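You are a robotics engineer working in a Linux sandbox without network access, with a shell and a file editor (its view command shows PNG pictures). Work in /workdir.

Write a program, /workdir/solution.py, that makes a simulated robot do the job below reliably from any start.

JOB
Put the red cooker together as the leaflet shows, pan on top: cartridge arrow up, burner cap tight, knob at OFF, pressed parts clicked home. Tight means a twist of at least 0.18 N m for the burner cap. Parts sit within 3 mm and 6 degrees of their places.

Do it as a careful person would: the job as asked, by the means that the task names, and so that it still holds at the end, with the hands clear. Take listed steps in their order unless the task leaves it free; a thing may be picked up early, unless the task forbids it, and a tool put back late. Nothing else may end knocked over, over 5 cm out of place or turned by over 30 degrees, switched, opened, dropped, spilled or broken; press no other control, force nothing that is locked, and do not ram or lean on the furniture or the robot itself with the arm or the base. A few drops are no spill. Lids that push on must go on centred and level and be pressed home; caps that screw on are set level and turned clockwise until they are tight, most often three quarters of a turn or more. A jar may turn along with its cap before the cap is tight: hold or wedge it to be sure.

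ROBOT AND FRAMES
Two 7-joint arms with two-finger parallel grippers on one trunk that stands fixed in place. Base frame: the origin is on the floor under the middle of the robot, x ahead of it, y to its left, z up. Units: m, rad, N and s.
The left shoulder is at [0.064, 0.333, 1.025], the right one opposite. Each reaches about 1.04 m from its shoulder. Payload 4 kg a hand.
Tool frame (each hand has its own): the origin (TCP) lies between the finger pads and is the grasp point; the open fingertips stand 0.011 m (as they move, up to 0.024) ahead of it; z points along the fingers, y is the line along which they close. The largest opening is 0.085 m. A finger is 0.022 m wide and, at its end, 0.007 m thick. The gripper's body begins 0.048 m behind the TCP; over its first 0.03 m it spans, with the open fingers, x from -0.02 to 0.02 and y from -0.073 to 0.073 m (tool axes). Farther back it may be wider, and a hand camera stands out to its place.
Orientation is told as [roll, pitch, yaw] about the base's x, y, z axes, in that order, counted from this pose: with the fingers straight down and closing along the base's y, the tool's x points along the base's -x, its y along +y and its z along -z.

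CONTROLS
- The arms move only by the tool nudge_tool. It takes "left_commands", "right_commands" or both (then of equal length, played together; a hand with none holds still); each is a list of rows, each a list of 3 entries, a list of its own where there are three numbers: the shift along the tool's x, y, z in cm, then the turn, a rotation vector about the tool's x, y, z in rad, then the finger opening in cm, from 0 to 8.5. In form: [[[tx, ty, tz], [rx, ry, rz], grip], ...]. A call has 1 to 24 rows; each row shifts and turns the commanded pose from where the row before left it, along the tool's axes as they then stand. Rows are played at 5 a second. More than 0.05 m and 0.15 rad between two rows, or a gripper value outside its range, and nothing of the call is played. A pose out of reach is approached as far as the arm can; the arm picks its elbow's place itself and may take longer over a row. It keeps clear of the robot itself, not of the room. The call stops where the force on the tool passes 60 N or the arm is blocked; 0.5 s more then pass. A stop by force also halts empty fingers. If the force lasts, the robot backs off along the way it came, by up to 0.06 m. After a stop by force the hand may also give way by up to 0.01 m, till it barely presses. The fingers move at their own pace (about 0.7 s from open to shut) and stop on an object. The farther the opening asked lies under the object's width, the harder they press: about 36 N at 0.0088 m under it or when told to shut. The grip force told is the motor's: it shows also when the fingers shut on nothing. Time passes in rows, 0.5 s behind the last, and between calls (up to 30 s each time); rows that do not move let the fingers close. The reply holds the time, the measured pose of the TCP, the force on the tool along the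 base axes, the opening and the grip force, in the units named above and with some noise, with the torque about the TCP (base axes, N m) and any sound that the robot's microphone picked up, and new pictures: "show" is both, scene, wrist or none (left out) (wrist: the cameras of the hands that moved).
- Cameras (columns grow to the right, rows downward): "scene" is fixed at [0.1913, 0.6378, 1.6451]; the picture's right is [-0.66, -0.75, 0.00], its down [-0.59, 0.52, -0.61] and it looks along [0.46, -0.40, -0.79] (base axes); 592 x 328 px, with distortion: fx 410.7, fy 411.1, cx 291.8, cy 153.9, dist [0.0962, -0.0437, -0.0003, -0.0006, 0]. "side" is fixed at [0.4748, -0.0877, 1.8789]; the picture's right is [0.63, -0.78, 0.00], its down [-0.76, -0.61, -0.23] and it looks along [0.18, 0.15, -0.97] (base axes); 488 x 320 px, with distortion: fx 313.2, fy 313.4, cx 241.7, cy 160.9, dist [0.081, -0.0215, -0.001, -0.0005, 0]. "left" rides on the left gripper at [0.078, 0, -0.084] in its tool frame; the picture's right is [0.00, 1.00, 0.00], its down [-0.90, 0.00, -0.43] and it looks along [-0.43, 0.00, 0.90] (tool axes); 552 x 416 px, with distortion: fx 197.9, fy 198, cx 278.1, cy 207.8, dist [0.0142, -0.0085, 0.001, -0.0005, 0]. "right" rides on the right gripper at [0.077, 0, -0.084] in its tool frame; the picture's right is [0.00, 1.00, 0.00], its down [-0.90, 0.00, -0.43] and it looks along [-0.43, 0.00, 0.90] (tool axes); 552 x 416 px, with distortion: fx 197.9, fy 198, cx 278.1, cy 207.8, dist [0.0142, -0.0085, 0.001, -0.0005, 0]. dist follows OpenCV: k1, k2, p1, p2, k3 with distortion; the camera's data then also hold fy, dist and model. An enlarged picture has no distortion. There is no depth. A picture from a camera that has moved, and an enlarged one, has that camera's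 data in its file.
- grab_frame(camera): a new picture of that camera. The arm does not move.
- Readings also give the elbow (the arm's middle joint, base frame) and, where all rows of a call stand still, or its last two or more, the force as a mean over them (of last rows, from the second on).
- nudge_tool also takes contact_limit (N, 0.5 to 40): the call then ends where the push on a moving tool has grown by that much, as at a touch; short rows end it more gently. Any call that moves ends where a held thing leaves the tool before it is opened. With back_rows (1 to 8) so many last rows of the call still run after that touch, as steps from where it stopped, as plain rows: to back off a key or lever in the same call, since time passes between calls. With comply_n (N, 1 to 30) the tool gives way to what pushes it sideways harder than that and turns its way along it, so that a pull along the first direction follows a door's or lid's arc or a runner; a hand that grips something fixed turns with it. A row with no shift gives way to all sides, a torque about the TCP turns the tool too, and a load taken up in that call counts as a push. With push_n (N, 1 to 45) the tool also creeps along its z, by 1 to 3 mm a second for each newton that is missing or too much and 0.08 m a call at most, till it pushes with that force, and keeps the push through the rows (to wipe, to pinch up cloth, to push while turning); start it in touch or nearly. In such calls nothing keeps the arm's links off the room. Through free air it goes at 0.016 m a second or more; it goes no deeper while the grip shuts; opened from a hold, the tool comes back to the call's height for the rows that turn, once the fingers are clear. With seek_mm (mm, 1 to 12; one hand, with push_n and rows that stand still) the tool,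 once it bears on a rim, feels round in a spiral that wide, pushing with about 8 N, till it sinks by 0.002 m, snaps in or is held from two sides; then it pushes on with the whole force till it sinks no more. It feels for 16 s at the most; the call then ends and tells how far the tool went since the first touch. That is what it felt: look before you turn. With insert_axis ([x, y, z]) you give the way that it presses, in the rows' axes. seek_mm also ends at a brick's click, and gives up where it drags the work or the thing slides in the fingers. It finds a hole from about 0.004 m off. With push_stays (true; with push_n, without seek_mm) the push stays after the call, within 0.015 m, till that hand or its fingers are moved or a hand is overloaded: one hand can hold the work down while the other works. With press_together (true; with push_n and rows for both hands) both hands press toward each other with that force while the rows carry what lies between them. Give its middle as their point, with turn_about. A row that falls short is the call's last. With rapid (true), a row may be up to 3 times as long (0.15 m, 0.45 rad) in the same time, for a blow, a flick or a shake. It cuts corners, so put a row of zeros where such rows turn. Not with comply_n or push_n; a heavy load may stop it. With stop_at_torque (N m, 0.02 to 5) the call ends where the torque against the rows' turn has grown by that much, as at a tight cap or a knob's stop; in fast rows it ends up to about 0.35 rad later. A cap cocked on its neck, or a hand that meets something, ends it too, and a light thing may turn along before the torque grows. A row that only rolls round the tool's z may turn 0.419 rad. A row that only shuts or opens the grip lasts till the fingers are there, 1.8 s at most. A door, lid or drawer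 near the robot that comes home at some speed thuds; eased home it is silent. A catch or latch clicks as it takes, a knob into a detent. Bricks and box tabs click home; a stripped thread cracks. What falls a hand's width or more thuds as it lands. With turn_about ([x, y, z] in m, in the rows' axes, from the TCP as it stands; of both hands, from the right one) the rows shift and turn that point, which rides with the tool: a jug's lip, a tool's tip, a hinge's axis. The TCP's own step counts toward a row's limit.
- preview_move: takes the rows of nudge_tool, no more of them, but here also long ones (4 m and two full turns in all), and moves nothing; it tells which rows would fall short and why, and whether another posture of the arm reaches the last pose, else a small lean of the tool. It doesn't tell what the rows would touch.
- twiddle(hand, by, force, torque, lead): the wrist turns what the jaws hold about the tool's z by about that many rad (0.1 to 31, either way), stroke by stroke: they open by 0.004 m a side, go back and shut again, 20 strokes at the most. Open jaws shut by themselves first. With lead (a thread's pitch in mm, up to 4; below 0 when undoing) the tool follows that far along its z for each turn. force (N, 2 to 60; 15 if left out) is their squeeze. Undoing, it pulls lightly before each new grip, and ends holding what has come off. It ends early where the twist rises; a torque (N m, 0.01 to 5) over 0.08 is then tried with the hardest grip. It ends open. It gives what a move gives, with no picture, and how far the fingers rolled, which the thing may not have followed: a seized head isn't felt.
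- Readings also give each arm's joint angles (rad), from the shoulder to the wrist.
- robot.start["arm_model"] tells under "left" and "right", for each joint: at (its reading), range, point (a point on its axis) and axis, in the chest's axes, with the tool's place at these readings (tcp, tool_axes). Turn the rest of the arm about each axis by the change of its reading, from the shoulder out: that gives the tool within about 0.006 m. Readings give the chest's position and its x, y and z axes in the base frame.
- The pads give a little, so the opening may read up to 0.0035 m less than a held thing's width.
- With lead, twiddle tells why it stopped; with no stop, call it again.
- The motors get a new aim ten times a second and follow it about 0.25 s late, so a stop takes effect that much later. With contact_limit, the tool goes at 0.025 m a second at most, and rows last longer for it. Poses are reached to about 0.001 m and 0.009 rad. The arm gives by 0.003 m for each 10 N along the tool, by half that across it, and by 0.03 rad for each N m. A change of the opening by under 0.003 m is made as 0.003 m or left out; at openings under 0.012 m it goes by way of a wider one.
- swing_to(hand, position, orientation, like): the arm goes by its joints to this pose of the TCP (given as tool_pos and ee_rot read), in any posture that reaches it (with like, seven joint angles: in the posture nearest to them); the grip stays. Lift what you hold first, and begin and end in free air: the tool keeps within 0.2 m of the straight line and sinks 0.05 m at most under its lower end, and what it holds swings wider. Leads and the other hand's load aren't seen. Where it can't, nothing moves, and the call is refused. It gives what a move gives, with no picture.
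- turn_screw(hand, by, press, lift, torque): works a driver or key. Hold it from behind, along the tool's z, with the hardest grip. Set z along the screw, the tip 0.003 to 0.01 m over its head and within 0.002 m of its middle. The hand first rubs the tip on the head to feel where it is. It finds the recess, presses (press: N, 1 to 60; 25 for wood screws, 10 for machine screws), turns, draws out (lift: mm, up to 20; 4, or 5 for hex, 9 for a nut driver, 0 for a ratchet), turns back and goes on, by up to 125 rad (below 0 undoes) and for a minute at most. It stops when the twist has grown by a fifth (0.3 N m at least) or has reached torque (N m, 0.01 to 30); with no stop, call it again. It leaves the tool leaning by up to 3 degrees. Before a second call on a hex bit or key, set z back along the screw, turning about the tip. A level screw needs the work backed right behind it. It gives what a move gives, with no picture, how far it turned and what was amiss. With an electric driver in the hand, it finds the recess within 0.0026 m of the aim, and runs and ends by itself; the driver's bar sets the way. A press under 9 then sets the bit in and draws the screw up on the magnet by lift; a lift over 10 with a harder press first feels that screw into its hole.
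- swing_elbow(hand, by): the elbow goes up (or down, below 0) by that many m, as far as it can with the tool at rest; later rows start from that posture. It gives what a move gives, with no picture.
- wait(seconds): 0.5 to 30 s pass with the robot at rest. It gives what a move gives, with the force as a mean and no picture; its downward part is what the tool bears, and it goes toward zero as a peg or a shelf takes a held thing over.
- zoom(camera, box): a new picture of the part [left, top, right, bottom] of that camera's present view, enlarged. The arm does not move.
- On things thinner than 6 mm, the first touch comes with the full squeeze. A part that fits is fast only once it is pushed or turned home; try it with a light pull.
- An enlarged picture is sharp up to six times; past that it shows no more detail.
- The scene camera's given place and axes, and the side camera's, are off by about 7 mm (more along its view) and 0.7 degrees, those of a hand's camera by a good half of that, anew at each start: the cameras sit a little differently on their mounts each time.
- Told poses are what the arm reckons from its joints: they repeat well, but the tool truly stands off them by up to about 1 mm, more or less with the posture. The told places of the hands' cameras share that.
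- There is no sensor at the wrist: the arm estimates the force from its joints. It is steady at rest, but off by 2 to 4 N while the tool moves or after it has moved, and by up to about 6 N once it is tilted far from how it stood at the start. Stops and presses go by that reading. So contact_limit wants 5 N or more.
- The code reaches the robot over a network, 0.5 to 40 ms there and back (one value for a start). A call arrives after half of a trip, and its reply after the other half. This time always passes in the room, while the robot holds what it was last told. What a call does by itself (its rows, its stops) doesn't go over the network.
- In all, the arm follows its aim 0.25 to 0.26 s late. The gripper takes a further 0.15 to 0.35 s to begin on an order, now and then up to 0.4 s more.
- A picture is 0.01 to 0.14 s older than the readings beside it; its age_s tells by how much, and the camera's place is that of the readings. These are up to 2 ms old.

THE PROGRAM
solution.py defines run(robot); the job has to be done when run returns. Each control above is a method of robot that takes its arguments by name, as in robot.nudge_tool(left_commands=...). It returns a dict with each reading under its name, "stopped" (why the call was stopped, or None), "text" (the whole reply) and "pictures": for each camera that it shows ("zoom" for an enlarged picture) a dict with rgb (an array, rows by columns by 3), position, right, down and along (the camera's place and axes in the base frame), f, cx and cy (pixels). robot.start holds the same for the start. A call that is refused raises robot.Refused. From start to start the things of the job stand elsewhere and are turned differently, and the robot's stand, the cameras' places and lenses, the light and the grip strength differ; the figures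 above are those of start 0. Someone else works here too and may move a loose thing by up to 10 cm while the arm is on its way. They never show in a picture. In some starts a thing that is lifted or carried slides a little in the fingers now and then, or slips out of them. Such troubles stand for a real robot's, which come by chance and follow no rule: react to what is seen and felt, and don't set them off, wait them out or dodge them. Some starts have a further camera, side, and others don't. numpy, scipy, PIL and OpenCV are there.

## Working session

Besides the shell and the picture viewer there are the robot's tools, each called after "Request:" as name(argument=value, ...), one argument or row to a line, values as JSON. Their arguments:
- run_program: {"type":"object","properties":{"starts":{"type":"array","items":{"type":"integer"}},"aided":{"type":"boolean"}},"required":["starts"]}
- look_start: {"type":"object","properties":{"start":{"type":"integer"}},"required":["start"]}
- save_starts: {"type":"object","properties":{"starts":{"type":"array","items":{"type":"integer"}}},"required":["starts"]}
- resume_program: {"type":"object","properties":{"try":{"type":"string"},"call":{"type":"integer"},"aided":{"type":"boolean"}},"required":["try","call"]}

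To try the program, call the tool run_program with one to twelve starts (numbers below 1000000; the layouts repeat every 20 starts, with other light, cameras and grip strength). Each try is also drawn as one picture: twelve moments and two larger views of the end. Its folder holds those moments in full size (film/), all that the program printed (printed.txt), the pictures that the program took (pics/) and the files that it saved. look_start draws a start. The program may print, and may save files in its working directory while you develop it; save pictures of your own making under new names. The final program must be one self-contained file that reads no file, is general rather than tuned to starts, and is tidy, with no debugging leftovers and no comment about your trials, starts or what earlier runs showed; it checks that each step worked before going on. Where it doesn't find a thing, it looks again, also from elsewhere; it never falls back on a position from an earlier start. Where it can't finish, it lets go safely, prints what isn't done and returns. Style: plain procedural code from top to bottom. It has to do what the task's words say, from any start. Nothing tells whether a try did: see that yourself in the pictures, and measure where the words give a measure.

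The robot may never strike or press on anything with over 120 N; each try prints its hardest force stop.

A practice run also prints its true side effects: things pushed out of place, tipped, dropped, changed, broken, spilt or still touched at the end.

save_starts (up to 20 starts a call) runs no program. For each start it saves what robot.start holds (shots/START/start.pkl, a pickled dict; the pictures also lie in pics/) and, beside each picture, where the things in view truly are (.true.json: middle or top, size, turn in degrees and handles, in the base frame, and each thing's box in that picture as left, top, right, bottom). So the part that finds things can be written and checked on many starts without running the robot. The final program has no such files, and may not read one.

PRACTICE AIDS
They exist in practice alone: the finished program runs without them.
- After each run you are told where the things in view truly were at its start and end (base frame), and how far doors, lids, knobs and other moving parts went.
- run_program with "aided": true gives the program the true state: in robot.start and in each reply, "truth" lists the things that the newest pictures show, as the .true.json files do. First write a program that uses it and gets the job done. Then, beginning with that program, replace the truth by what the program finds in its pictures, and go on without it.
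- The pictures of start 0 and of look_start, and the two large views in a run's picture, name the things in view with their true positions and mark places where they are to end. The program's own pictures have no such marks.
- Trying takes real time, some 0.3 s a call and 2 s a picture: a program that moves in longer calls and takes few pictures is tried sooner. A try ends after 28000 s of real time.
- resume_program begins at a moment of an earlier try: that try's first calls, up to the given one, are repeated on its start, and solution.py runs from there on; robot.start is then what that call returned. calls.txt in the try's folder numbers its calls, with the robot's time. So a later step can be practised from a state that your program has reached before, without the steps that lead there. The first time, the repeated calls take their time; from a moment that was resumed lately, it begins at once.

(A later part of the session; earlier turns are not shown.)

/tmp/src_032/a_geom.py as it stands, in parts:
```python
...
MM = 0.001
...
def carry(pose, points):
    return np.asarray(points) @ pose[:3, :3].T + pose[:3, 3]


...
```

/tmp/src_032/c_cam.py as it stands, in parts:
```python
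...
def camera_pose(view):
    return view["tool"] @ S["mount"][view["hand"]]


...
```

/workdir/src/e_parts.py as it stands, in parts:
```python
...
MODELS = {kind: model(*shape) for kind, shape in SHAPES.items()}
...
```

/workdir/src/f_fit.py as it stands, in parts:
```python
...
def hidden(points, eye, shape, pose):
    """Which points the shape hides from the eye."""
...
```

View /tmp/o.png

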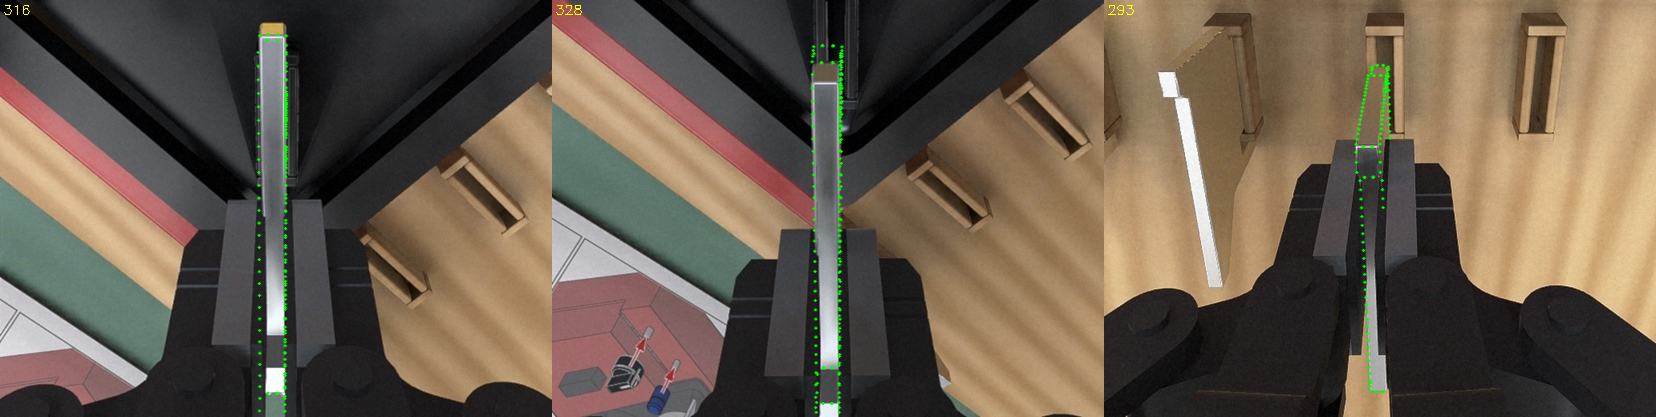

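```bash
cd /workdir && cat >> dev/debug.py <<'E'
_spots=facing_spots
def facing_spots(view,shape,pose):
    if shape is MODELS['prong'] and view['loads'] and any(os.getcwd().rstrip('/').endswith('start%d'%k) or 'start%d/'%k in os.getcwd() for k in CONF.get('bad',())):
        spots=carry(pose,shape['spots']); keep=~hidden(spots,camera_pose(view)[:3,3],shape,pose)&(spots[:,2]>spots[:,2].max()-1.7*MM)
        return spots[keep],shape['colours'][keep]
    return _spots(view,shape,pose)
E
grep -h DROPS runs/*/log.txt | tail -2 | cut -c1-150; cat dev/build.py; rm -rf /tmp/src_033; cp -r src /tmp/src_033; python3 dev/build.py "dict(go_on=True,bad=[300,312,316,317])"; df -h /workdir | tail -1
```

```text
   6 DROPS /workdir/runs/029_start271 ['drum', 'cartridge', 'pan']
   6 DROPS /workdir/runs/029_start275 ['cap', 'prong 4', 'knob']
import glob,sys
# build.py            -> final ; build.py "dict(stop='drum')" -> with harness
s=''.join(open(f).read() for f in sorted(glob.glob('/workdir/src/[a-y]_*.py')))
if len(sys.argv)>1: s+='\nCONF='+sys.argv[1]+'\n'+open('/workdir/dev/debug.py').read()
open('/workdir/solution.py','w').write(s); compile(s,'solution.py','exec'); print(len(s.split('\n')),'lines')
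2068 lines
/dev/vda        252G  8.2G   74G  11% /
```

Request:
run_program(
  starts=[300,312,316,317,321,323,327,331],
)

```text
start 300: the program ran to its end; ended at 1095 s after 555 calls; force stops 0; side effects: none; picture: runs/033_start300/film.png
truly, at the start (base frame, m): red cooker case middle [0.69, 0.113, 0.794], turned -91.0 degrees; burner drum middle [0.609, 0.588, 0.762], turned -18.0 degrees; square drip plate middle [0.792, 0.514, 0.759], turned 5.0 degrees; pan prong middle [0.823, 0.322, 0.777], turned -91.0 degrees; pan prong middle [0.778, 0.323, 0.777], turned -91.0 degrees; pan prong middle [0.733, 0.323, 0.777], turned -91.0 degrees; pan prong middle [0.688, 0.324, 0.777], turned -91.0 degrees; short orange cartridge middle [0.601, -0.143, 0.786], turned 179.0 degrees; cartridge hood middle [0.779, -0.125, 0.783], turned -97.0 degrees; little custard pan middle [0.716, -0.272, 0.801], turned 179.0 degrees; spark pin middle [0.533, 0.073, 0.758], turned -138.0 degrees; burner cap middle [0.585, 0.455, 0.76], turned -91.0 degrees; pointer knob middle [0.569, 0.38, 0.766], turned -41.0 degrees; lever grip middle [0.493, 0.235, 0.749], turned -134.0 degrees
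truly, at the end (base frame, m): red cooker case middle [0.689, 0.114, 0.794], turned -90.0 degrees; burner drum middle [0.689, 0.169, 0.811], turned -122.0 degrees; square drip plate middle [0.69, 0.168, 0.809], turned -89.0 degrees; pan prong middle [0.643, 0.215, 0.83], turned 136.0 degrees; pan prong middle [0.737, 0.216, 0.83], turned 45.0 degrees; pan prong middle [0.733, 0.315, 0.789], turned -91.0 degrees; pan prong middle [0.738, 0.121, 0.83], turned -44.0 degrees; short orange cartridge middle [0.707, 0.019, 0.8], turned 90.0 degrees; cartridge hood middle [0.707, 0.019, 0.823], turned -90.0 degrees; little custard pan middle [0.672, 0.22, 0.899], turned 109.0 degrees; spark pin middle [0.653, 0.169, 0.812], turned -179.0 degrees; burner cap middle [0.69, 0.169, 0.832], turned -41.0 degrees; pointer knob middle [0.612, -0.003, 0.828], turned -91.0 degrees; lever grip middle [0.61, 0.049, 0.826], turned 56.0 degrees
Not done: prong 2
['prong 2 FAILED']

start 312: the program ran to its end; ended at 1373 s after 720 calls; force stops 0; side effects: none; picture: runs/033_start312/film.png
truly, at the start (base frame, m): red cooker case middle [0.695, 0.085, 0.794], turned -90.0 degrees; burner drum middle [0.541, 0.539, 0.765], turned -87.0 degrees; square drip plate middle [0.741, 0.495, 0.759], turned -8.0 degrees; pan prong middle [0.826, 0.295, 0.777], turned -90.0 degrees; pan prong middle [0.781, 0.295, 0.777], turned -90.0 degrees; pan prong middle [0.736, 0.296, 0.777], turned -90.0 degrees; pan prong middle [0.691, 0.296, 0.777], turned -90.0 degrees; short orange cartridge middle [0.608, -0.172, 0.786], turned 180.0 degrees; cartridge hood middle [0.768, -0.156, 0.783], turned 90.0 degrees; little custard pan middle [0.652, -0.365, 0.801],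 turned -147.0 degrees; spark pin middle [0.504, 0.098, 0.746], turned -20.0 degrees; burner cap middle [0.558, 0.457, 0.76], turned -34.0 degrees; pointer knob middle [0.495, 0.325, 0.756], turned -87.0 degrees; lever grip middle [0.851, 0.303, 0.761], turned 161.0 degrees; cooker board middle [0.695, 0.09, 0.763], turned -90.0 degrees
truly, at the end (base frame, m): red cooker case middle [0.695, 0.085, 0.794], turned -90.0 degrees; burner drum middle [0.696, 0.14, 0.811], turned -3.0 degrees; square drip plate middle [0.696, 0.141, 0.809], turned 90.0 degrees; pan prong middle [0.649, 0.189, 0.83], turned 135.0 degrees; pan prong middle [0.743, 0.188, 0.83], turned 45.0 degrees; pan prong middle [0.649, 0.094, 0.83], turned -136.0 degrees; pan prong middle [0.743, 0.093, 0.83], turned -45.0 degrees; short orange cartridge middle [0.71, -0.011, 0.8], turned 90.0 degrees; cartridge hood middle [0.713, -0.009, 0.823], turned -90.0 degrees; little custard pan middle [0.676, 0.192, 0.899], turned 109.0 degrees; spark pin middle [0.659, 0.14, 0.812], turned -154.0 degrees; burner cap middle [0.696, 0.14, 0.832], turned -69.0 degrees; pointer knob middle [0.618, -0.032, 0.828], turned -90.0 degrees; lever grip middle [0.616, 0.02, 0.826], turned -11.0 degrees
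The cooker is put together.
[]

start 316: the program ran to its end; ended at 1121 s after 591 calls; force stops 0; side effects: none; picture: runs/033_start316/film.png
truly, at the start (base frame, m): red cooker case middle [0.688, 0.164, 0.794], turned -92.0 degrees; burner drum middle [0.527, 0.616, 0.762], turned -34.0 degrees; square drip plate middle [0.785, 0.605, 0.759], turned 154.0 degrees; pan prong middle [0.825, 0.371, 0.777], turned -92.0 degrees; pan prong middle [0.78, 0.373, 0.777], turned -92.0 degrees; pan prong middle [0.735, 0.374, 0.777], turned -92.0 degrees; pan prong middle [0.69, 0.375, 0.777], turned -92.0 degrees; short orange cartridge middle [0.595, -0.09, 0.786], turned 178.0 degrees; cartridge hood middle [0.74, -0.068, 0.783], turned -85.0 degrees; little custard pan middle [0.769, -0.327, 0.779], turned 9.0 degrees; spark pin middle [0.526, 0.172, 0.758], turned 15.0 degrees; burner cap middle [0.61, 0.531, 0.76], turned 101.0 degrees; pointer knob middle [0.555, 0.362, 0.766], turned -142.0 degrees; lever grip middle [0.489, 0.338, 0.749], turned -98.0 degrees; cooker board middle [0.688, 0.169, 0.763], turned -92.0 degrees
truly, at the end (base frame, m): red cooker case middle [0.688, 0.164, 0.794], turned -92.0 degrees; burner drum middle [0.689, 0.219, 0.811], turned 179.0 degrees; square drip plate middle [0.69, 0.218, 0.809], turned 178.0 degrees; pan prong middle [0.645, 0.267, 0.83], turned 133.0 degrees; pan prong middle [0.74, 0.264, 0.83], turned 43.0 degrees; pan prong middle [0.641, 0.173, 0.83], turned -137.0 degrees; pan prong middle [0.736, 0.169, 0.83], turned -47.0 degrees; short orange cartridge middle [0.701, 0.069, 0.8], turned 88.0 degrees; cartridge hood middle [0.704, 0.07, 0.823], turned -91.0 degrees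; little custard pan middle [0.673, 0.269, 0.899], turned 108.0 degrees; spark pin middle [0.653, 0.22, 0.812], turned -125.0 degrees; burner cap middle [0.69, 0.219, 0.832], turned 65.0 degrees; pointer knob middle [0.608, 0.05, 0.828], turned -92.0 degrees; lever grip middle [0.607, 0.102, 0.826], turned 126.0 degrees
The cooker is put together.
[]

start 317: the program ran to its end; ended at 1039 s after 570 calls; force stops 0; side effects: none; picture: runs/033_start317/film.png
truly, at the start (base frame, m): red cooker case middle [0.696, 0.038, 0.794], turned -90.0 degrees; burner drum middle [0.579, 0.496, 0.765], turned 119.0 degrees; square drip plate middle [0.77, 0.444, 0.759], turned 21.0 degrees; pan prong middle [0.826, 0.249, 0.777], turned -90.0 degrees; pan prong middle [0.781, 0.249, 0.777], turned -90.0 degrees; pan prong middle [0.736, 0.249, 0.777], turned -90.0 degrees; pan prong middle [0.691, 0.249, 0.777], turned -90.0 degrees; short orange cartridge middle [0.611, -0.22, 0.786], turned 180.0 degrees; cartridge hood middle [0.742, -0.219, 0.783], turned 83.0 degrees; little custard pan middle [0.701, -0.395, 0.801], turned 16.0 degrees; spark pin middle [0.623, 0.283, 0.758], turned -146.0 degrees; burner cap middle [0.57, 0.36, 0.76], turned -105.0 degrees; pointer knob middle [0.518, 0.235, 0.76], turned 153.0 degrees; lever grip middle [0.656, 0.294, 0.761], turned -171.0 degrees
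truly, at the end (base frame, m): red cooker case middle [0.696, 0.038, 0.794], turned -90.0 degrees; burner drum middle [0.697, 0.093, 0.811], turned -12.0 degrees; square drip plate middle [0.696, 0.093, 0.809], turned 0.0 degrees; pan prong middle [0.649, 0.14, 0.83], turned 135.0 degrees; pan prong middle [0.744, 0.14, 0.83], turned 45.0 degrees; pan prong middle [0.649, 0.045, 0.83], turned -135.0 degrees; pan prong middle [0.744, 0.045, 0.83], turned -45.0 degrees; short orange cartridge middle [0.716, -0.057, 0.8], turned 90.0 degrees; cartridge hood middle [0.714, -0.058, 0.823], turned -90.0 degrees; little custard pan middle [0.677, 0.143, 0.899], turned 110.0 degrees; spark pin middle [0.66, 0.093, 0.812], turned -122.0 degrees; burner cap middle [0.696, 0.093, 0.832], turned -4.0 degrees; pointer knob middle [0.619, -0.079, 0.828], turned -90.0 degrees; lever grip middle [0.617, -0.027, 0.826], turned -93.0 degrees
The cooker is put together.
[]

start 321: the program ran to its end; ended at 1044 s after 553 calls; force stops 0; side effects: none; picture: runs/033_start321/film.png
truly, at the start (base frame, m): red cooker case middle [0.685, 0.075, 0.794], turned -90.0 degrees; burner drum middle [0.566, 0.539, 0.765], turned 87.0 degrees; square drip plate middle [0.749, 0.5, 0.759], turned -17.0 degrees; pan prong middle [0.815, 0.286, 0.777], turned -90.0 degrees; pan prong middle [0.77, 0.286, 0.777], turned -90.0 degrees; pan prong middle [0.725, 0.286, 0.777], turned -90.0 degrees; pan prong middle [0.68, 0.286, 0.777], turned -90.0 degrees; short orange cartridge middle [0.599, -0.183, 0.786], turned 180.0 degrees; cartridge hood middle [0.76, -0.165, 0.783], turned 90.0 degrees; little custard pan middle [0.734, -0.424, 0.78], turned -161.0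 degrees; spark pin middle [0.503, 0.008, 0.749], turned -169.0 degrees; burner cap middle [0.575, 0.415, 0.76], turned -90.0 degrees; pointer knob middle [0.492, 0.346, 0.756], turned 83.0 degrees; lever grip middle [0.585, 0.267, 0.761], turned -33.0 degrees
truly, at the end (base frame, m): red cooker case middle [0.685, 0.075, 0.794], turned -90.0 degrees; burner drum middle [0.684, 0.13, 0.811], turned 113.0 degrees; square drip plate middle [0.686, 0.13, 0.809], turned 0.0 degrees; pan prong middle [0.639, 0.177, 0.83], turned 135.0 degrees; pan prong middle [0.734, 0.177, 0.83], turned 45.0 degrees; pan prong middle [0.638, 0.083, 0.83], turned -135.0 degrees; pan prong middle [0.733, 0.082, 0.83], turned -45.0 degrees; short orange cartridge middle [0.704, -0.02, 0.8], turned 90.0 degrees; cartridge hood middle [0.703, -0.019, 0.823], turned -90.0 degrees; little custard pan middle [0.667, 0.181, 0.899], turned 110.0 degrees; spark pin middle [0.648, 0.13, 0.812], turned 163.0 degrees; burner cap middle [0.685, 0.13, 0.832], turned 40.0 degrees; pointer knob middle [0.608, -0.042, 0.828], turned -90.0 degrees; lever grip middle [0.606, 0.01, 0.826], turned -127.0 degrees
The cooker is put together.
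[]

start 323: the program ran to its end; ended at 1141 s after 598 calls; force stops 0; side effects: none; picture: runs/033_start323/film.png
truly, at the start (base frame, m): red cooker case middle [0.685, 0.075, 0.794], turned -90.0 degrees; burner drum middle [0.531, 0.528, 0.765], turned -173.0 degrees; square drip plate middle [0.725, 0.481, 0.759], turned 102.0 degrees; pan prong middle [0.815, 0.286, 0.777], turned -90.0 degrees; pan prong middle [0.77, 0.286, 0.777], turned -90.0 degrees; pan prong middle [0.725, 0.286, 0.777], turned -90.0 degrees; pan prong middle [0.68, 0.286, 0.777], turned -90.0 degrees; short orange cartridge middle [0.599, -0.183, 0.786], turned 180.0 degrees; cartridge hood middle [0.76, -0.165, 0.783], turned 90.0 degrees; little custard pan middle [0.716, -0.31, 0.801], turned 180.0 degrees; spark pin middle [0.634, 0.341, 0.758], turned -149.0 degrees; burner cap middle [0.551, 0.409, 0.76], turned 11.0 degrees; pointer knob middle [0.56, 0.34, 0.766], turned -40.0 degrees; lever grip middle [0.505, 0.304, 0.749], turned -66.0 degrees
truly, at the end (base frame, m): red cooker case middle [0.685, 0.075, 0.794], turned -90.0 degrees; burner drum middle [0.686, 0.129, 0.811], turned 40.0 degrees; square drip plate middle [0.686, 0.129, 0.809], turned 90.0 degrees; pan prong middle [0.638, 0.176, 0.83], turned 135.0 degrees; pan prong middle [0.734, 0.177, 0.83], turned 45.0 degrees; pan prong middle [0.638, 0.082, 0.83], turned -135.0 degrees; pan prong middle [0.733, 0.082, 0.83], turned -45.0 degrees; short orange cartridge middle [0.703, -0.02, 0.8], turned 90.0 degrees; cartridge hood middle [0.702, -0.02, 0.823], turned -90.0 degrees; little custard pan middle [0.667, 0.18, 0.899], turned 110.0 degrees; spark pin middle [0.648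, 0.13, 0.812], turned -56.0 degrees; burner cap middle [0.685, 0.13, 0.832], turned 66.0 degrees; pointer knob middle [0.608, -0.042, 0.828], turned -90.0 degrees; lever grip middle [0.606, 0.01, 0.826], turned 167.0 degrees
The cooker is put together.
[]

start 327: the program ran to its end; ended at 1135 s after 601 calls; force stops 0; side effects: none; picture: runs/033_start327/film.png
truly, at the start (base frame, m): red cooker case middle [0.689, 0.042, 0.794], turned -90.0 degrees; burner drum middle [0.565, 0.499, 0.765], turned 64.0 degrees; square drip plate middle [0.766, 0.458, 0.759], turned -144.0 degrees; pan prong middle [0.818, 0.253, 0.777], turned -90.0 degrees; pan prong middle [0.773, 0.253, 0.777], turned -90.0 degrees; pan prong middle [0.728, 0.253, 0.777], turned -90.0 degrees; pan prong middle [0.683, 0.253, 0.777], turned -90.0 degrees; short orange cartridge middle [0.604, -0.216, 0.786], turned -180.0 degrees; cartridge hood middle [0.762, -0.215, 0.783], turned 71.0 degrees; little custard pan middle [0.737, -0.401, 0.801], turned 15.0 degrees; spark pin middle [0.624, 0.269, 0.758], turned -91.0 degrees; burner cap middle [0.534, 0.383, 0.76], turned 39.0 degrees; pointer knob middle [0.489, 0.247, 0.756], turned 97.0 degrees; lever grip middle [0.645, 0.231, 0.761], turned 155.0 degrees; cooker board middle [0.689, 0.047, 0.763], turned -90.0 degrees
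truly, at the end (base frame, m): red cooker case middle [0.688, 0.042, 0.794], turned -90.0 degrees; burner drum middle [0.688, 0.097, 0.811], turned -127.0 degrees; square drip plate middle [0.689, 0.097, 0.809], turned -89.0 degrees; pan prong middle [0.641, 0.143, 0.83], turned 136.0 degrees; pan prong middle [0.736, 0.145, 0.83], turned 45.0 degrees; pan prong middle [0.642, 0.048, 0.83], turned -134.0 degrees; pan prong middle [0.736, 0.05, 0.83], turned -44.0 degrees; short orange cartridge middle [0.707, -0.053, 0.8], turned 90.0 degrees; cartridge hood middle [0.706, -0.054, 0.823], turned -90.0 degrees; little custard pan middle [0.671, 0.147, 0.899], turned 110.0 degrees; spark pin middle [0.652, 0.096, 0.812], turned -123.0 degrees; burner cap middle [0.688, 0.097, 0.832], turned 93.0 degrees; pointer knob middle [0.612, -0.076, 0.828], turned -90.0 degrees; lever grip middle [0.61, -0.024, 0.826], turned 44.0 degrees
The cooker is put together.
[]

start 331: the program ran to its end; ended at 1030 s after 560 calls; force stops 0; side effects: none; picture: runs/033_start331/film.png
truly, at the start (base frame, m): red cooker case middle [0.682, 0.073, 0.794], turned -89.0 degrees; burner drum middle [0.578, 0.556, 0.76], turned 89.0 degrees; square drip plate middle [0.716, 0.48, 0.759], turned -92.0 degrees; pan prong middle [0.81, 0.285, 0.777], turned -89.0 degrees; pan prong middle [0.765, 0.285, 0.777], turned -89.0 degrees; pan prong middle [0.72, 0.284, 0.777], turned -89.0 degrees; pan prong middle [0.675, 0.284, 0.777], turned -89.0 degrees; short orange cartridge middle [0.599, -0.186, 0.786], turned -179.0 degrees; cartridge hood middle [0.783, -0.168, 0.783], turned 84.0 degrees; little custard pan middle [0.655, -0.391, 0.801], turned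 -90.0 degrees; spark pin middle [0.519, 0.102, 0.758], turned 147.0 degrees; burner cap middle [0.569, 0.412, 0.76], turned -89.0 degrees; pointer knob middle [0.53, 0.276, 0.766], turned -43.0 degrees; lever grip middle [0.494, 0.209, 0.749], turned 20.0 degrees
truly, at the end (base frame, m): red cooker case middle [0.683, 0.073, 0.794], turned -89.0 degrees; burner drum middle [0.682, 0.128, 0.811], turned -107.0 degrees; square drip plate middle [0.682, 0.127, 0.809], turned -180.0 degrees; pan prong middle [0.635, 0.174, 0.83], turned 135.0 degrees; pan prong middle [0.73, 0.174, 0.83], turned 45.0 degrees; pan prong middle [0.635, 0.079, 0.83], turned -135.0 degrees; pan prong middle [0.73, 0.08, 0.83], turned -45.0 degrees; short orange cartridge middle [0.703, -0.022, 0.8], turned 91.0 degrees; cartridge hood middle [0.702, -0.021, 0.823], turned -89.0 degrees; little custard pan middle [0.664, 0.179, 0.899], turned 110.0 degrees; spark pin middle [0.646, 0.127, 0.812], turned -123.0 degrees; burner cap middle [0.682, 0.128, 0.832], turned 176.0 degrees; pointer knob middle [0.607, -0.045, 0.828], turned -90.0 degrees; lever grip middle [0.604, 0.007, 0.826], turned -95.0 degrees
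The cooker is put together.
[]
```

```bash
cd /workdir && awk '/===== prong 1/,/===== prong 2/' runs/033_start300/log.txt | grep -v "nudge_tool" | sed 's/  */ /g' | cut -c1-150 | tail -42; python3 - <<'E'
import glob,re,numpy as np,collections
D=collections.defaultdict(list)
for f in glob.glob('/workdir/runs/03[013]_*/log.txt'):
    for l in open(f):
        m=re.search(r'home\? (\w+)( \d)? True \[(.*)\]',l)
        if m: D[m[1]].append(list(map(float,m[3].split()))+[int(f.split('start')[1][:3])])
for k,v in D.items():
    v=np.array(v); print(k,len(v),'side',np.percentile(v[:,0],[50,90,100]).round(1),'up',v[:,1].min(),v[:,1].max(),'turn',v[:,2].max(),[(int(r[3]),r[0]) for r in v if r[0]>1.6])
E
```

```text
 238 ===== prong 1 True call 238 t=497 real 705
 243 best prong 2 732.5 323.4 751.4 -0.2 -0.5 -90.6 |case 43.1 209.5 0.4 -0.2 -0.5 -90.2 0.68 1s pic 31
 243 PLAN prong 2 ('left', 'seat', 'cost 0.0', 'tilt 0', 'w 4/20/20', 'lean 1') 0s
 251 took prong 2 True w 3.9 t=521
 253 hold prong 2 True w 3.9 shift [ 0.2 -0.1 -0.1] turn [0.2 0.1 0.3] 0.42 0.45 pic 32
 255 hold prong 2 True w 3.9 shift [-5.6 -0.2 -2.2] turn [ 0.4 -9.5 -0.1] 0.45 0.63 pic 33
 257 case True moved -0.3 -0.8 0.2 -0.0 -0.0 -0.3 to [687.7 113.3 751.2] 0.65 pic 34
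 263 NOTE into prong 2 False [ 0.6 -2.8 13.1]
 265 hold prong 2 True w 3.9 shift [-1.8 0. -2. ] turn [ 0. -6.3 -0.1] 0.43 0.60 pic 35
 267 hold prong 2 True w 3.9 shift [ 0.1 -0. -0.2] turn [ 0. -0. 0.1] 0.52 0.69 pic 36
 269 case True moved 1.9 0.1 -0.3 0.0 -0.0 1.0 to [689.6 113.4 750.9] 0.55 pic 37
 275 NOTE into prong 2 False [ 1.7 1.2 16.6]
 277 hold prong 2 True w 3.9 shift [ 0.1 -0. -0.2] turn [ 0. 0.1 -0.1] 0.53 0.65 pic 38
 279 hold prong 2 True w 3.9 shift [-0.1 -0.2 -0.7] turn [-0.4 -0.5 0.4] 0.34 0.43 pic 39
 285 NOTE into prong 2 False [-0.4 -3. 15.9]
 292 spot case 688.1 113.9 750.9 0.1 0.5 -0.1 [0.47, 0.4, 0.31] 0.62 7s
 292 case True moved -0.9 0.9 0.3 0.0 0.0 -0.4 to [688.7 114.3 751.2] 0.62 pic 40
 292 FIND CASE True 688.7 114.3 751.2 0.0 0.0 -0.1
 297 best prong 2 732.4 316.5 762.0 0.3 -2.3 -91.4 |case 43.2 202.2 10.8 0.3 -2.3 -91.3 0.48 2s pic 41
 297 best prong 2 731.4 284.1 781.1 -146.2 89.2 -57.7 |case 42.3 169.9 29.9 -146.2 89.2 -57.6 0.53 10s pic 42
 297 PLAN prong 2 None 8s
 297 SHIFT prong 2 None 1s
 297 RAKE prong 2 None 4s
 297 ===== prong 2 False call 297 t=635 real 965
pin 24 side [0.3 0.5 0.9] up -0.3 0.5 turn 1.5 []
drum 24 side [0.6 1.1 1.2] up -0.4 0.7 turn 0.9 []
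cap 24 side [0.6 0.8 0.8] up 0.1 0.9 turn 1.5 []
plate 24 side [0.7 1.2 1.6] up -0.9 1.0 turn 0.7 []
prong 95 side [0.6 1.  1.7] up -1.4 0.7 turn 2.3 [(314, np.float64(1.7)), (308, np.float64(1.7))]
cartridge 24 side [0.6 1.3 1.5] up -0.3 0.7 turn 1.4 []
hood 24 side [0.7 1.5 2.2] up -0.9 0.6 turn 1.0 [(316, np.float64(2.2)), (287, np.float64(2.2))]
lever 24 side [0.8 1.5 1.8] up -1.1 1.9 turn 4.5 [(301, np.float64(1.8))]
knob 24 side [0.8 1.1 1.2] up 0.4 2.9 turn 2.2 []
pan 24 side [1.  2.  2.2] up -0.4 1.3 turn 1.1 [(301, np.float64(1.7)), (286, np.float64(2.1)), (331, np.float64(2.2)), (327, np.float64(2.1)), (300, np.float64(1.8)), (295, np.float64(1.9))]
```

```bash
cd /workdir && python3 - <<'E'
import cv2,numpy as np,glob
a=[cv2.imread(glob.glob('/workdir/runs/033_start300/dbg/%03d_*'%k)[0]) for k in (41,42)]
cv2.imwrite('/tmp/o.png',np.vstack(a))
E
grep -h "cartridge" runs/033_start312/log.txt | sed 's/  */ /g' | cut -c1-150
```

```text
 47 spot cartridge 608.0 -105.7 783.9 -29.2 -89.0 119.0 [0.64, 0.63, 0.59] 0.71 10s
 428 best cartridge 607.9 -105.8 786.5 -94.6 -88.6 -175.8 |case -87.2 -191.1 35.0 -94.5 -88.6 -175.8 0.79 1s pic 67
 428 PLAN cartridge ('right', 'seat', 'cost 4.4', 'tilt 75', 'w 65/81/72', 'lean 15') 0s
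 436 took cartridge True w 64.8 t=866
 438 hold cartridge True w 64.8 shift [-0.2 -0.1 0.3] turn [ 0.5 -0. -0. ] 0.71 0.72 pic 68
 442 hold cartridge True w 64.8 shift [ 0.3 -0.1 -0.6] turn [ 0.2 -0.2 0. ] 0.66 0.66 pic 69
 447 NOTE into cartridge True [ 0.4 -1. 0.3]
 447 NOTE fastened cartridge None 0.3
 456 best cartridge 780.0 -11.8 800.2 7.2 -89.8 -7.6 |case 85.1 -96.4 48.8 7.6 -89.8 -7.8 0.80 1s pic 71
 456 home? cartridge True [1.1 0.1 0.4]
 456 ===== cartridge True call 456 t=893 real 1283
```

View /tmp/o.png

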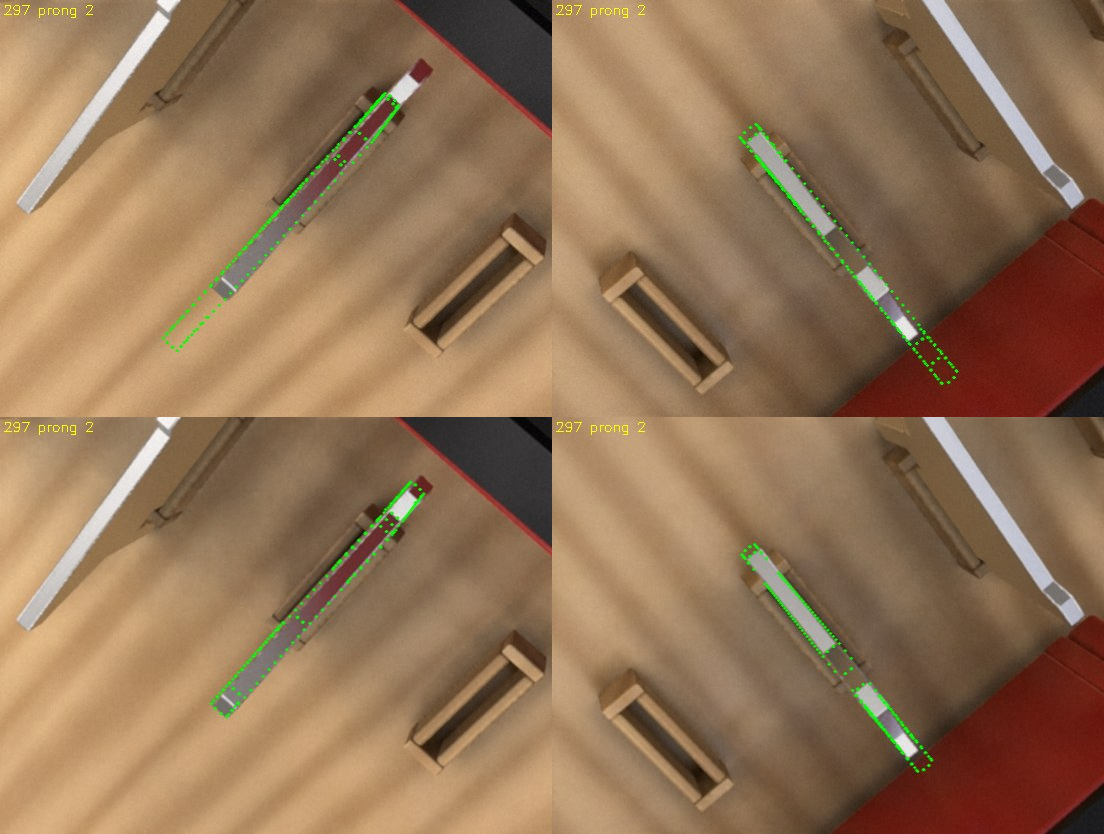

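```bash
cd /workdir && for d in runs/03[013]_*; do s=${d##*start}; echo -n "$s pan "; grep "best pan" $d/log.txt | tail -1 | sed 's/.*|case//; s/[0-9]*s pic.*//' | tr '\n' ' '; grep "into pan" $d/log.txt | tail -1 | sed 's/.*True//; s/  */ /g' | tr '\n' ' '; grep "PLAN pan" $d/log.txt | tail -1 | grep -o "'left'\|'right'\|tilt [0-9]*" | tr '\n' ' ';  echo -n "| cart"; grep "best cartridge" $d/log.txt | tail -1 | awk '{print " "$4-67.5,$5}' ; done; awk '/===== cartridge/,/===== lever/' runs/033_start312/log.txt | sed 's/  */ /g' | cut -c1-140
```

```text
280 pan  0.2 54.3 98.7 -0.2 0.1 109.0 0.70  'right' tilt 30 | cart 706.3 18.1
283 pan  0.4 56.2 97.8 -0.2 0.1 110.0 0.52  'right' tilt 15 | cart 703.1 -19.0
286 pan  1.4 55.5 97.7 -0.0 0.1 109.5 0.56  'right' tilt 30 | cart 709.2 -16.0
287 pan  0.6 53.7 98.5 0.1 0.1 110.0 0.72  'right' tilt 15 | cart 707.7 -52.5
289 pan  1.3 54.0 97.7 -0.1 0.1 110.4 0.60  'left' tilt 3 | cart 694.4 31.2
291 pan  0.5 55.1 97.7 -0.2 0.2 110.8 0.55  'right' tilt 15 | cart 701.9 -21.4
292 pan  1.1 55.0 97.9 -0.2 0.0 110.1 0.66  'right' tilt 15 | cart 713.3 -10.7
295 pan  1.0 53.9 98.7 -0.2 0.1 109.6 0.67  'right' tilt 30 | cart 705 3.6
301 pan  0.9 53.5 98.1 0.1 0.2 109.3 0.71   [ 1. -0.3 -0. ] 'left' tilt 3 | cart 702.4 -19.1
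302 pan  -0.4 54.9 98.3 -0.3 -0.0 109.4 0.62   [ 0.1 -0.3 0.2] 'right' tilt 30 | cart 711.7 -10.7
304 pan  0.2 54.8 97.1 -0.0 0.1 110.5 0.68   [-0.4 0.5 0. ] 'right' tilt 15 | cart 698.3 13.0
305 pan  1.3 54.5 98.7 -0.2 0.2 109.3 0.64   [0.6 0.7 0.4] 'right' tilt 15 | cart 701.6 -22.8
308 pan  0.3 55.5 97.2 -0.2 0.1 110.3 0.66   [0.2 0.6 0. ] 'right' tilt 30 | cart 704.3 28.6
310 pan  -0.5 53.9 98.9 -0.1 0.2 109.5 0.64   [-0.8 0.3 0.6] 'right' tilt 30 | cart 698 18.9
313 pan  -0.5 53.8 98.5 0.2 0.3 110.1 0.71   [ 0.6 -0.2 -0.3] 'right' tilt 15 | cart 693.3 -22.6
314 pan  1.0 54.8 98.4 0.1 0.1 110.0 0.75   [0.4 0.9 0.8] 'right' tilt 15 | cart 700.7 -20.5
300 pan  -0.3 56.4 98.2 -0.1 0.1 109.7 0.62   [ 0.4 1.3 -0.8] 'right' tilt 30 | cart 706.5 16.6
312 pan  -0.2 56.1 98.5 -0.0 0.1 109.3 0.68   [1.3 0.2 0.8] 'right' tilt 15 | cart 712.5 -11.8
316 pan  0.1 53.2 97.4 -0.1 0.0 109.7 0.62   [ 0.5 0. -1.1] 'right' tilt 30 | cart 702.5 66.4
317 pan  0.1 54.1 98.5 0.2 0.2 109.8 0.64   [ 0.7 -0.1 0.9] 'left' tilt 3 | cart 714.9 -57.5
321 pan  1.2 53.4 100.3 -0.3 0.4 110.2 0.60   [1. 0.9 1. ] 'right' tilt 15 | cart 703.2 -18.8
323 pan  0.2 55.1 98.9 -0.2 0.1 109.6 0.70   [0.6 0.4 1. ] 'right' tilt 15 | cart 702.3 -20.8
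327 pan  2.8 54.2 99.9 -0.3 0.2 109.2 0.51   [1. 0.6 0.6] 'right' tilt 15 | cart 705.6 -53.2
331 pan  0.6 55.9 97.1 -0.2 0.1 109.9 0.53   [ 1. 1.2 -0.1] 'right' tilt 15 | cart 703.2 -21.0
 456 ===== cartridge True call 456 t=893 real 1283
 462 best hood 767.6 -156.0 751.1 -0.6 -0.1 179.6 |case 73.0 -240.6 -0.6 -0.6 -0.1 179.7 0.73 0s pic 73
 462 PLAN hood ('right', 'rest 718.0 -155.5 751.8 0.0 0.0 -90.0', 'cost 6.7', 'tilt 12', 'w 15/31/31', 'lean 12') 0s
 469 nudge_tool {'contact_limit': 8} F [ 0.1 -0.4 -0.2] w 31.2 | 
 470 took hood True w 16.0 t=920
 471 nudge_tool {'contact_limit': 14} F [ 0. -0.7 -0.1] w 16.0 | 
 472 hold hood True w 16.0 shift [-0.1 0.2 -0.1] turn [-0.1 0.4 -0.2] 0.72 0.75 pic 74
 474 hold hood True w 16.0 shift [ 0.3 -0.1 -0.1] turn [ 0.2 -0.1 0. ] 0.72 0.72 pic 75
 478 nudge_tool {'contact_limit': 5} F [ 0.2 -0.2 0.2] w 16.0 | stopped in row 7 : TOUCH
 486 best hood 718.2 -155.7 750.9 -0.1 -0.1 -90.5 |case 23.6 -240.4 -0.8 -0.1 -0.0 -90.5 0.79 1s pic 76
 486 PLAN hood ('right', 'seat', 'cost 0.5', 'tilt 12', 'w 15/31/31', 'lean 12') 0s
 492 nudge_tool {'contact_limit': 8} F [-0.8 0.2 0.2] w 32.0 | 
 493 took hood True w 16.0 t=957
 494 nudge_tool {'contact_limit': 14} F [-0.3 0.1 -2. ] w 16.0 | 
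 495 hold hood True w 16.0 shift [-0.2 0.1 -0. ] turn [-0.2 -0.1 -0.1] 0.74 0.75 pic 77
 499 hold hood True w 16.0 shift [-0.3 0. -0.2] turn [-0.1 0.6 -0.5] 0.74 0.74 pic 78
 500 case True moved 0.2 0.3 -0.5 0.0 -0.0 0.0 to [695. 85. 751.2] 0.66 pic 79
 504 nudge_tool {'contact_limit': 6} F [-0.1 -0.9 0.9] w 16.0 | stopped in row 12 : TOUCH
 505 nudge_tool {'push_n': 10, 'seek_mm': 4} F [-0.5 -0.1 1.2] w 16.0 | the right tool went since the first touch: [-0.0029, -0.0051, -0.021
 506 nudge_tool {'contact_limit': 6} F [-0.3 0.3 1.6] w 16.0 | stopped in row 4 : TOUCH
 506 NOTE into hood True [ -1.2 -10.8 -1.1]
 515 best hood 713.5 -20.1 791.4 -4.1 -3.1 -0.1 |case 18.5 -105.1 40.2 -4.1 -3.1 -0.0 0.78 1s pic 80
 515 case True moved -0.1 0.7 0.2 -0.0 0.0 -0.1 to [694.9 85.8 751.4] 0.59 pic 81
 515 home? hood False [ 8.9 -0.2 5.1]
 515 PLAN hood ('right', 'seat', 'cost 0.4', 'tilt 12', 'w 15/31/31', 'lean 16') 0s
 522 nudge_tool {'contact_limit': 8} F [-0.2 -1. 1.4] w 32.0 | 
 523 took hood True w 16.0 t=1014
 524 nudge_tool {'contact_limit': 14} F [ 1.7 -0.1 -0.4] w 16.0 | 
 525 hold hood True w 16.0 shift [-0.1 -0.1 -0.2] turn [0.1 0. 0.1] 0.70 0.71 pic 82
 529 hold hood True w 16.0 shift [-0.2 -0.1 0.2] turn [-0.1 0.4 0. ] 0.72 0.74 pic 83
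 530 case True moved 0.3 0.4 -0.0 0.0 -0.0 -0.1 to [695.2 86.2 751.4] 0.64 pic 84
 532 nudge_tool {'contact_limit': 6} F [-1.1 -0.5 1.5] w 16.0 | stopped in row 19 : TOUCH
 532 NOTE into hood True [ 0.2 0.1 -0. ]
 532 NOTE fastened hood None -0.0
 542 best hood 712.7 -8.9 791.3 -0.1 0.0 -0.3 |case 17.8 -95.0 39.9 -0.1 0.0 -0.1 0.69 1s pic 85
 542 case True moved -0.1 -0.5 -0.2 -0.0 0.0 0.1 to [695.1 85.7 751.2] 0.58 pic 86
 542 home? hood True [ 0.3 -0. 0.2]
 542 ===== hood True call 542 t=1043 real 1474
 548 best lever 846.9 291.7 761.4 139.1 -84.7 111.6 |case 151.4 206.4 10.2 139.1 -84.7 111.8 0.60 1s pic 87
 548 PLAN lever ('left', 'rest 623.9 464.9 760.8 -60.0 -90.0 0.0', 'cost 21.4', 'tilt 90', 'w 24/35/40', 'lean 16') 5s
 554 nudge_tool {'contact_limit': 8} F [-0.6 -1.1 0.4] w 34.7 | 
 555 took lever True w 24.8 t=1077
 556 nudge_tool {'contact_limit': 14} F [ 1.1 -0.6 -1.4] w 24.8 | 
 557 hold lever True w 24.8 shift [-0.2 0.4 0.4] turn [ 0.3 -0. -1.3] 0.62 0.64 pic 88
 559 hold lever True w 24.8 shift [-0.1 0. 0.1] turn [ 0. -0. -0.4] 0.62 0.66 pic 89
 563 nudge_tool {'contact_limit': 5} F [-1. -2. 2.3] w 24.3 | stopped in row 6 : TOUCH
 570 best lever 624.5 466.5 760.2 106.8 -87.8 -169.0 |case -71.4 380.7 9.1 106.7 -87.7 -168.8 0.68 0s pic 90
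 570 PLAN lever ('left', 'rest 662.9 475.0 751.8 0.0 0.0 -90.0', 'cost 7.8', 'tilt 45', 'w 18/34/34', 'lean 46') 4s
 577 nudge_tool {'contact_limit': 8} F [ 1.2 -1.9 1.4] w 33.6 | 
 578 took lever True w 17.6 t=1117
 579 nudge_tool {'contact_limit': 14} F [-0.7 -0.7 -1.2] w 17.6 | 
 580 hold lever True w 17.6 shift [ 1. 0. -1.2] turn [-0.1 2. -0.3] 0.53 0.56 pic 91
 582 hold lever True w 17.6 shift [ 0.6 -0. -0.6] turn [0.1 1. 0.2] 0.54 0.62 pic 92
 586 nudge_tool {'contact_limit': 5} F [-1.1 0.4 0.5] w 17.6 | stopped in row 5 : TOUCH
 593 best lever 662.8 474.5 751.0 0.3 0.6 -3.7 |case -33.2 388.8 -0.2 0.3 0.6 -3.6 0.58 0s pic 93
 593 PLAN lever ('left', 'seat', 'cost 0.6', 'tilt 0', 'w 18/34/34', 'lean 1') 1s
 598 nudge_tool {'contact_limit': 8} F [ 0. -1.4 2.3] w 34.4 | 
 599 took lever True w 17.9 t=1148
 600 nudge_tool {'contact_limit': 14} F [-0.5 -0.2 1.5] w 17.9 | 
 601 hold lever True w 17.9 shift [-0.1 0.1 0.2] turn [-0. -1.8 0. ] 0.60 0.61 pic 94
 603 hold lever True w 17.6 shift [-0.1 -0. -0. ] turn [ 0.1 -0.1 0. ] 0.61 0.62 pic 95
 605 case True moved 0.3 -0.1 0.8 0.0 0.0 -0.2 to [695.5 85.5 752. ] 0.62 pic 96
 609 nudge_tool {'contact_limit': 6} F [-0.7 0.9 2.8] w 17.6 | stopped in row 9 : TOUCH
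 609 NOTE into lever True [ 0.1 -0.3 0.1]
 610 nudge_tool {'contact_limit': 20} F [-0.5 0. 2.4] w 17.6 | heard: snap stopped in row 7 : TOUCH
 610 NOTE fastened lever True -1.5
 619 best lever 615.6 20.5 814.0 1.1 -0.8 -166.0 |case -79.5 -65.5 62.0 1.1 -0.8 -165.7 0.60 1s pic 97
 619 case True moved -0.2 1.3 -0.4 0.0 0.0 -0.0 to [695.3 86.9 751.6] 0.64 pic 98
 619 home? lever True [ 1. -0.1 1.4]
 619 ===== lever True call 619 t=1174 real 1629
```

```bash
cd /workdir && cat src/i_travel.py | sed -n 1,200p
```

```text
# ---------------------------------------------------------------- keeping clear

def obstacles(*but):
    return cKDTree(np.vstack([-EZ] + [carry(pose, cloud(shape)) for shape, pose in others_than(*but)]), balanced_tree=False)


def gap(shape, pose, things, most, over_ground):
    """How far a shape stays from the things, up to `most`; zero if it is not that far over the ground."""
    points = carry(pose, cloud(shape))
    if (points[:, 2] - ground(points, 1.5 * MM)).min() < over_ground:
        return 0
    return min(things.query(points, distance_upper_bound=most)[0].min(), most)


def hand_shape(width):
    return hand_model(round(width / MM), True)


def hand_gap(hand, pose, things, most):
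    """The same for a hand as it now is, with what it holds."""
    parts = [(hand_shape(opening(hand)), pose)] + [(shape_of(thing), pose @ held) for thing, held in S["held"].items()]
    return min(gap(shape, place, things, most, 0.4 * most) for shape, place in parts)


def parking_pose(hand):
    return frame((0.45, 0.55 if hand == "left" else -0.5, 1.08), tool_axes(np.zeros(3), 0))


def routes(hand, start, goal):
    """Ways from pose to pose, the lowest first."""
    yield [goal]
    low, high = sorted((start[2, 3], goal[2, 3]))
    for level in sorted({low + 0.03, high, high + 0.025, high + 0.05, high + 0.08, high + 0.12, high + 0.18}):
        ends = [within_reach(hand, shifted(pose, EZ * max(level - pose[2, 3], 0))) for pose in (start, goal)]
        yield [*ends, goal]
        plumb = [frame(pose[:3, 3], tool_axes(np.zeros(3), lean_and_twist(hand, pose)[1])) for pose in ends]
        yield [ends[0], *(within_reach(hand, pose) for pose in plumb), ends[1], goal]


def route_to(hand, goal):
    """The poses of a way through free air that is within reach and clear of all that is known."""
    things, start, wanted = obstacles(), tool_pose(hand), 0.018 if S["held"] else 0.03
    needed = min(hand_gap(hand, pose, things, wanted) for pose in (start, goal))
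    best = (-np.inf, None)
    for ends in routes(hand, start, goal):
        poses = [pose for a, b in zip([start, *ends], ends) for pose in path_between(hand, a, b, 0.03)]
        away = [min(np.linalg.norm(pose[:3, 3] - end[:3, 3]) for end in (start, goal)) for pose in poses]
        spare = 0.02 * min(reach_margin(hand, np.array(poses)).min() + 0.05, 0)
        for pose, distance in zip(poses, away):
            spare = min(spare, hand_gap(hand, pose, things, wanted) - min(wanted, 0.8 * needed + 0.2 * distance))
            if spare < best[0]:
                break
        best = max(best, (spare, poses), key=lambda item: item[0])
        if spare > -1e-6:
            break
    return best[1]


def unwind(hand):
    """The arm picks its own posture, and may turn its wrist inside out or to an end. If so, rise and swing it back."""
    roll, bend, twist = S["read"][hand + "_joint angles"][4:]
    if bend > -0.9 and max(abs(roll), abs(twist)) < 3:
        return False
    pose, parked = tool_pose(hand) @ spin(-0.2 * twist), parking_pose(hand)
    move(hand, within_reach(hand, shifted(pose, EZ * (parked - pose)[2, 3])))
    if (parked - tool_pose(hand))[2, 3] < 0.08:
        move(hand, frame(parked[:3, 3], swing(pose[:3, 2], -EZ) @ pose[:3, :3]))
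        with contextlib.suppress(S["robot"].Refused):
            swing_arm(hand, parked)
    return True


def travel(hand, goal):
    """Take a hand to a pose in free air, after parking the other. True if it gets there."""
    if S["hand"] != hand:
        travel(S["hand"], parking_pose(S["hand"]))
        S["hand"] = hand
    arrived = follow(hand, route_to(hand, goal))
    return follow(hand, route_to(hand, goal)) if unwind(hand) else arrived


# ---------------------------------------------------------------- looking closely

def viewpoints(hand, thing, pose, radius):
    """Tool poses from which the hand's camera sees the thing, with their lines of sight and merits."""
    shape, others = shape_of(thing), others_than(thing)
    middle, points = carry(pose, shape["middle"]), carry(pose, cloud(shape)[::len(cloud(shape)) // 40 + 1])
    here, found = tool_pose(hand), []
    for slant, azimuth in grid(np.array([10, 25, 40]) * DEG, np.arange(12) * np.pi / 6):
        poses = np.array([looking_pose(hand, middle, 0.175 + 0.75 * radius, slant, azimuth, azimuth + k * np.pi / 4)
                          for k in range(8)])
        twists = np.array([lean_and_twist(hand, tool)[1] for tool in poses]) - lean_and_twist(hand, here)[1]
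        margins = reach_margin(hand, poses)
        merits = np.where(margins > 0.1, 0.3 * margins - poses[:, 2, 2] - 0.08 * abs(twists), -np.inf)
        if np.isfinite(merits.max()):
            view = {"hand": hand, "tool": poses[merits.argmax()], "opening": opening(hand)}
            eye = camera_pose(view)[:3, 3]
            covered = np.any([hidden(points, eye, *other) for other in [*others, hand_in(view)]], axis=0)
            end_on = abs(unit(middle - eye) @ pose[:3, 0]) * (thing == "hood")
            found.append((merits.max() - 2 * covered.mean() + 2 * end_on, view["tool"], unit(middle - eye)))
    return found


def close_views(hand, thing, pose, radii, count=2):
    """Pictures of a thing from well apart, from each place one for each of the radii."""
    choices, things, views, sights = viewpoints(hand, thing, pose, radii[0]), obstacles(), [], []
    while choices and len(sights) < count:
        apart = [min([angle_between(choice[2], sight) for sight in sights] + [50 * DEG]) for choice in choices]
        _, tool, sight = choices.pop(int(np.argmax([choice[0] + 1.5 * angle for choice, angle in zip(choices, apart)])))
        if hand_gap(hand, tool, things, 0.02) >= 0.02 and travel(hand, tool):
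            views += [look(hand, ball(carry(pose, shape_of(thing)["middle"]), radius)) for radius in radii]
            sights.append(sight)
    return views
```

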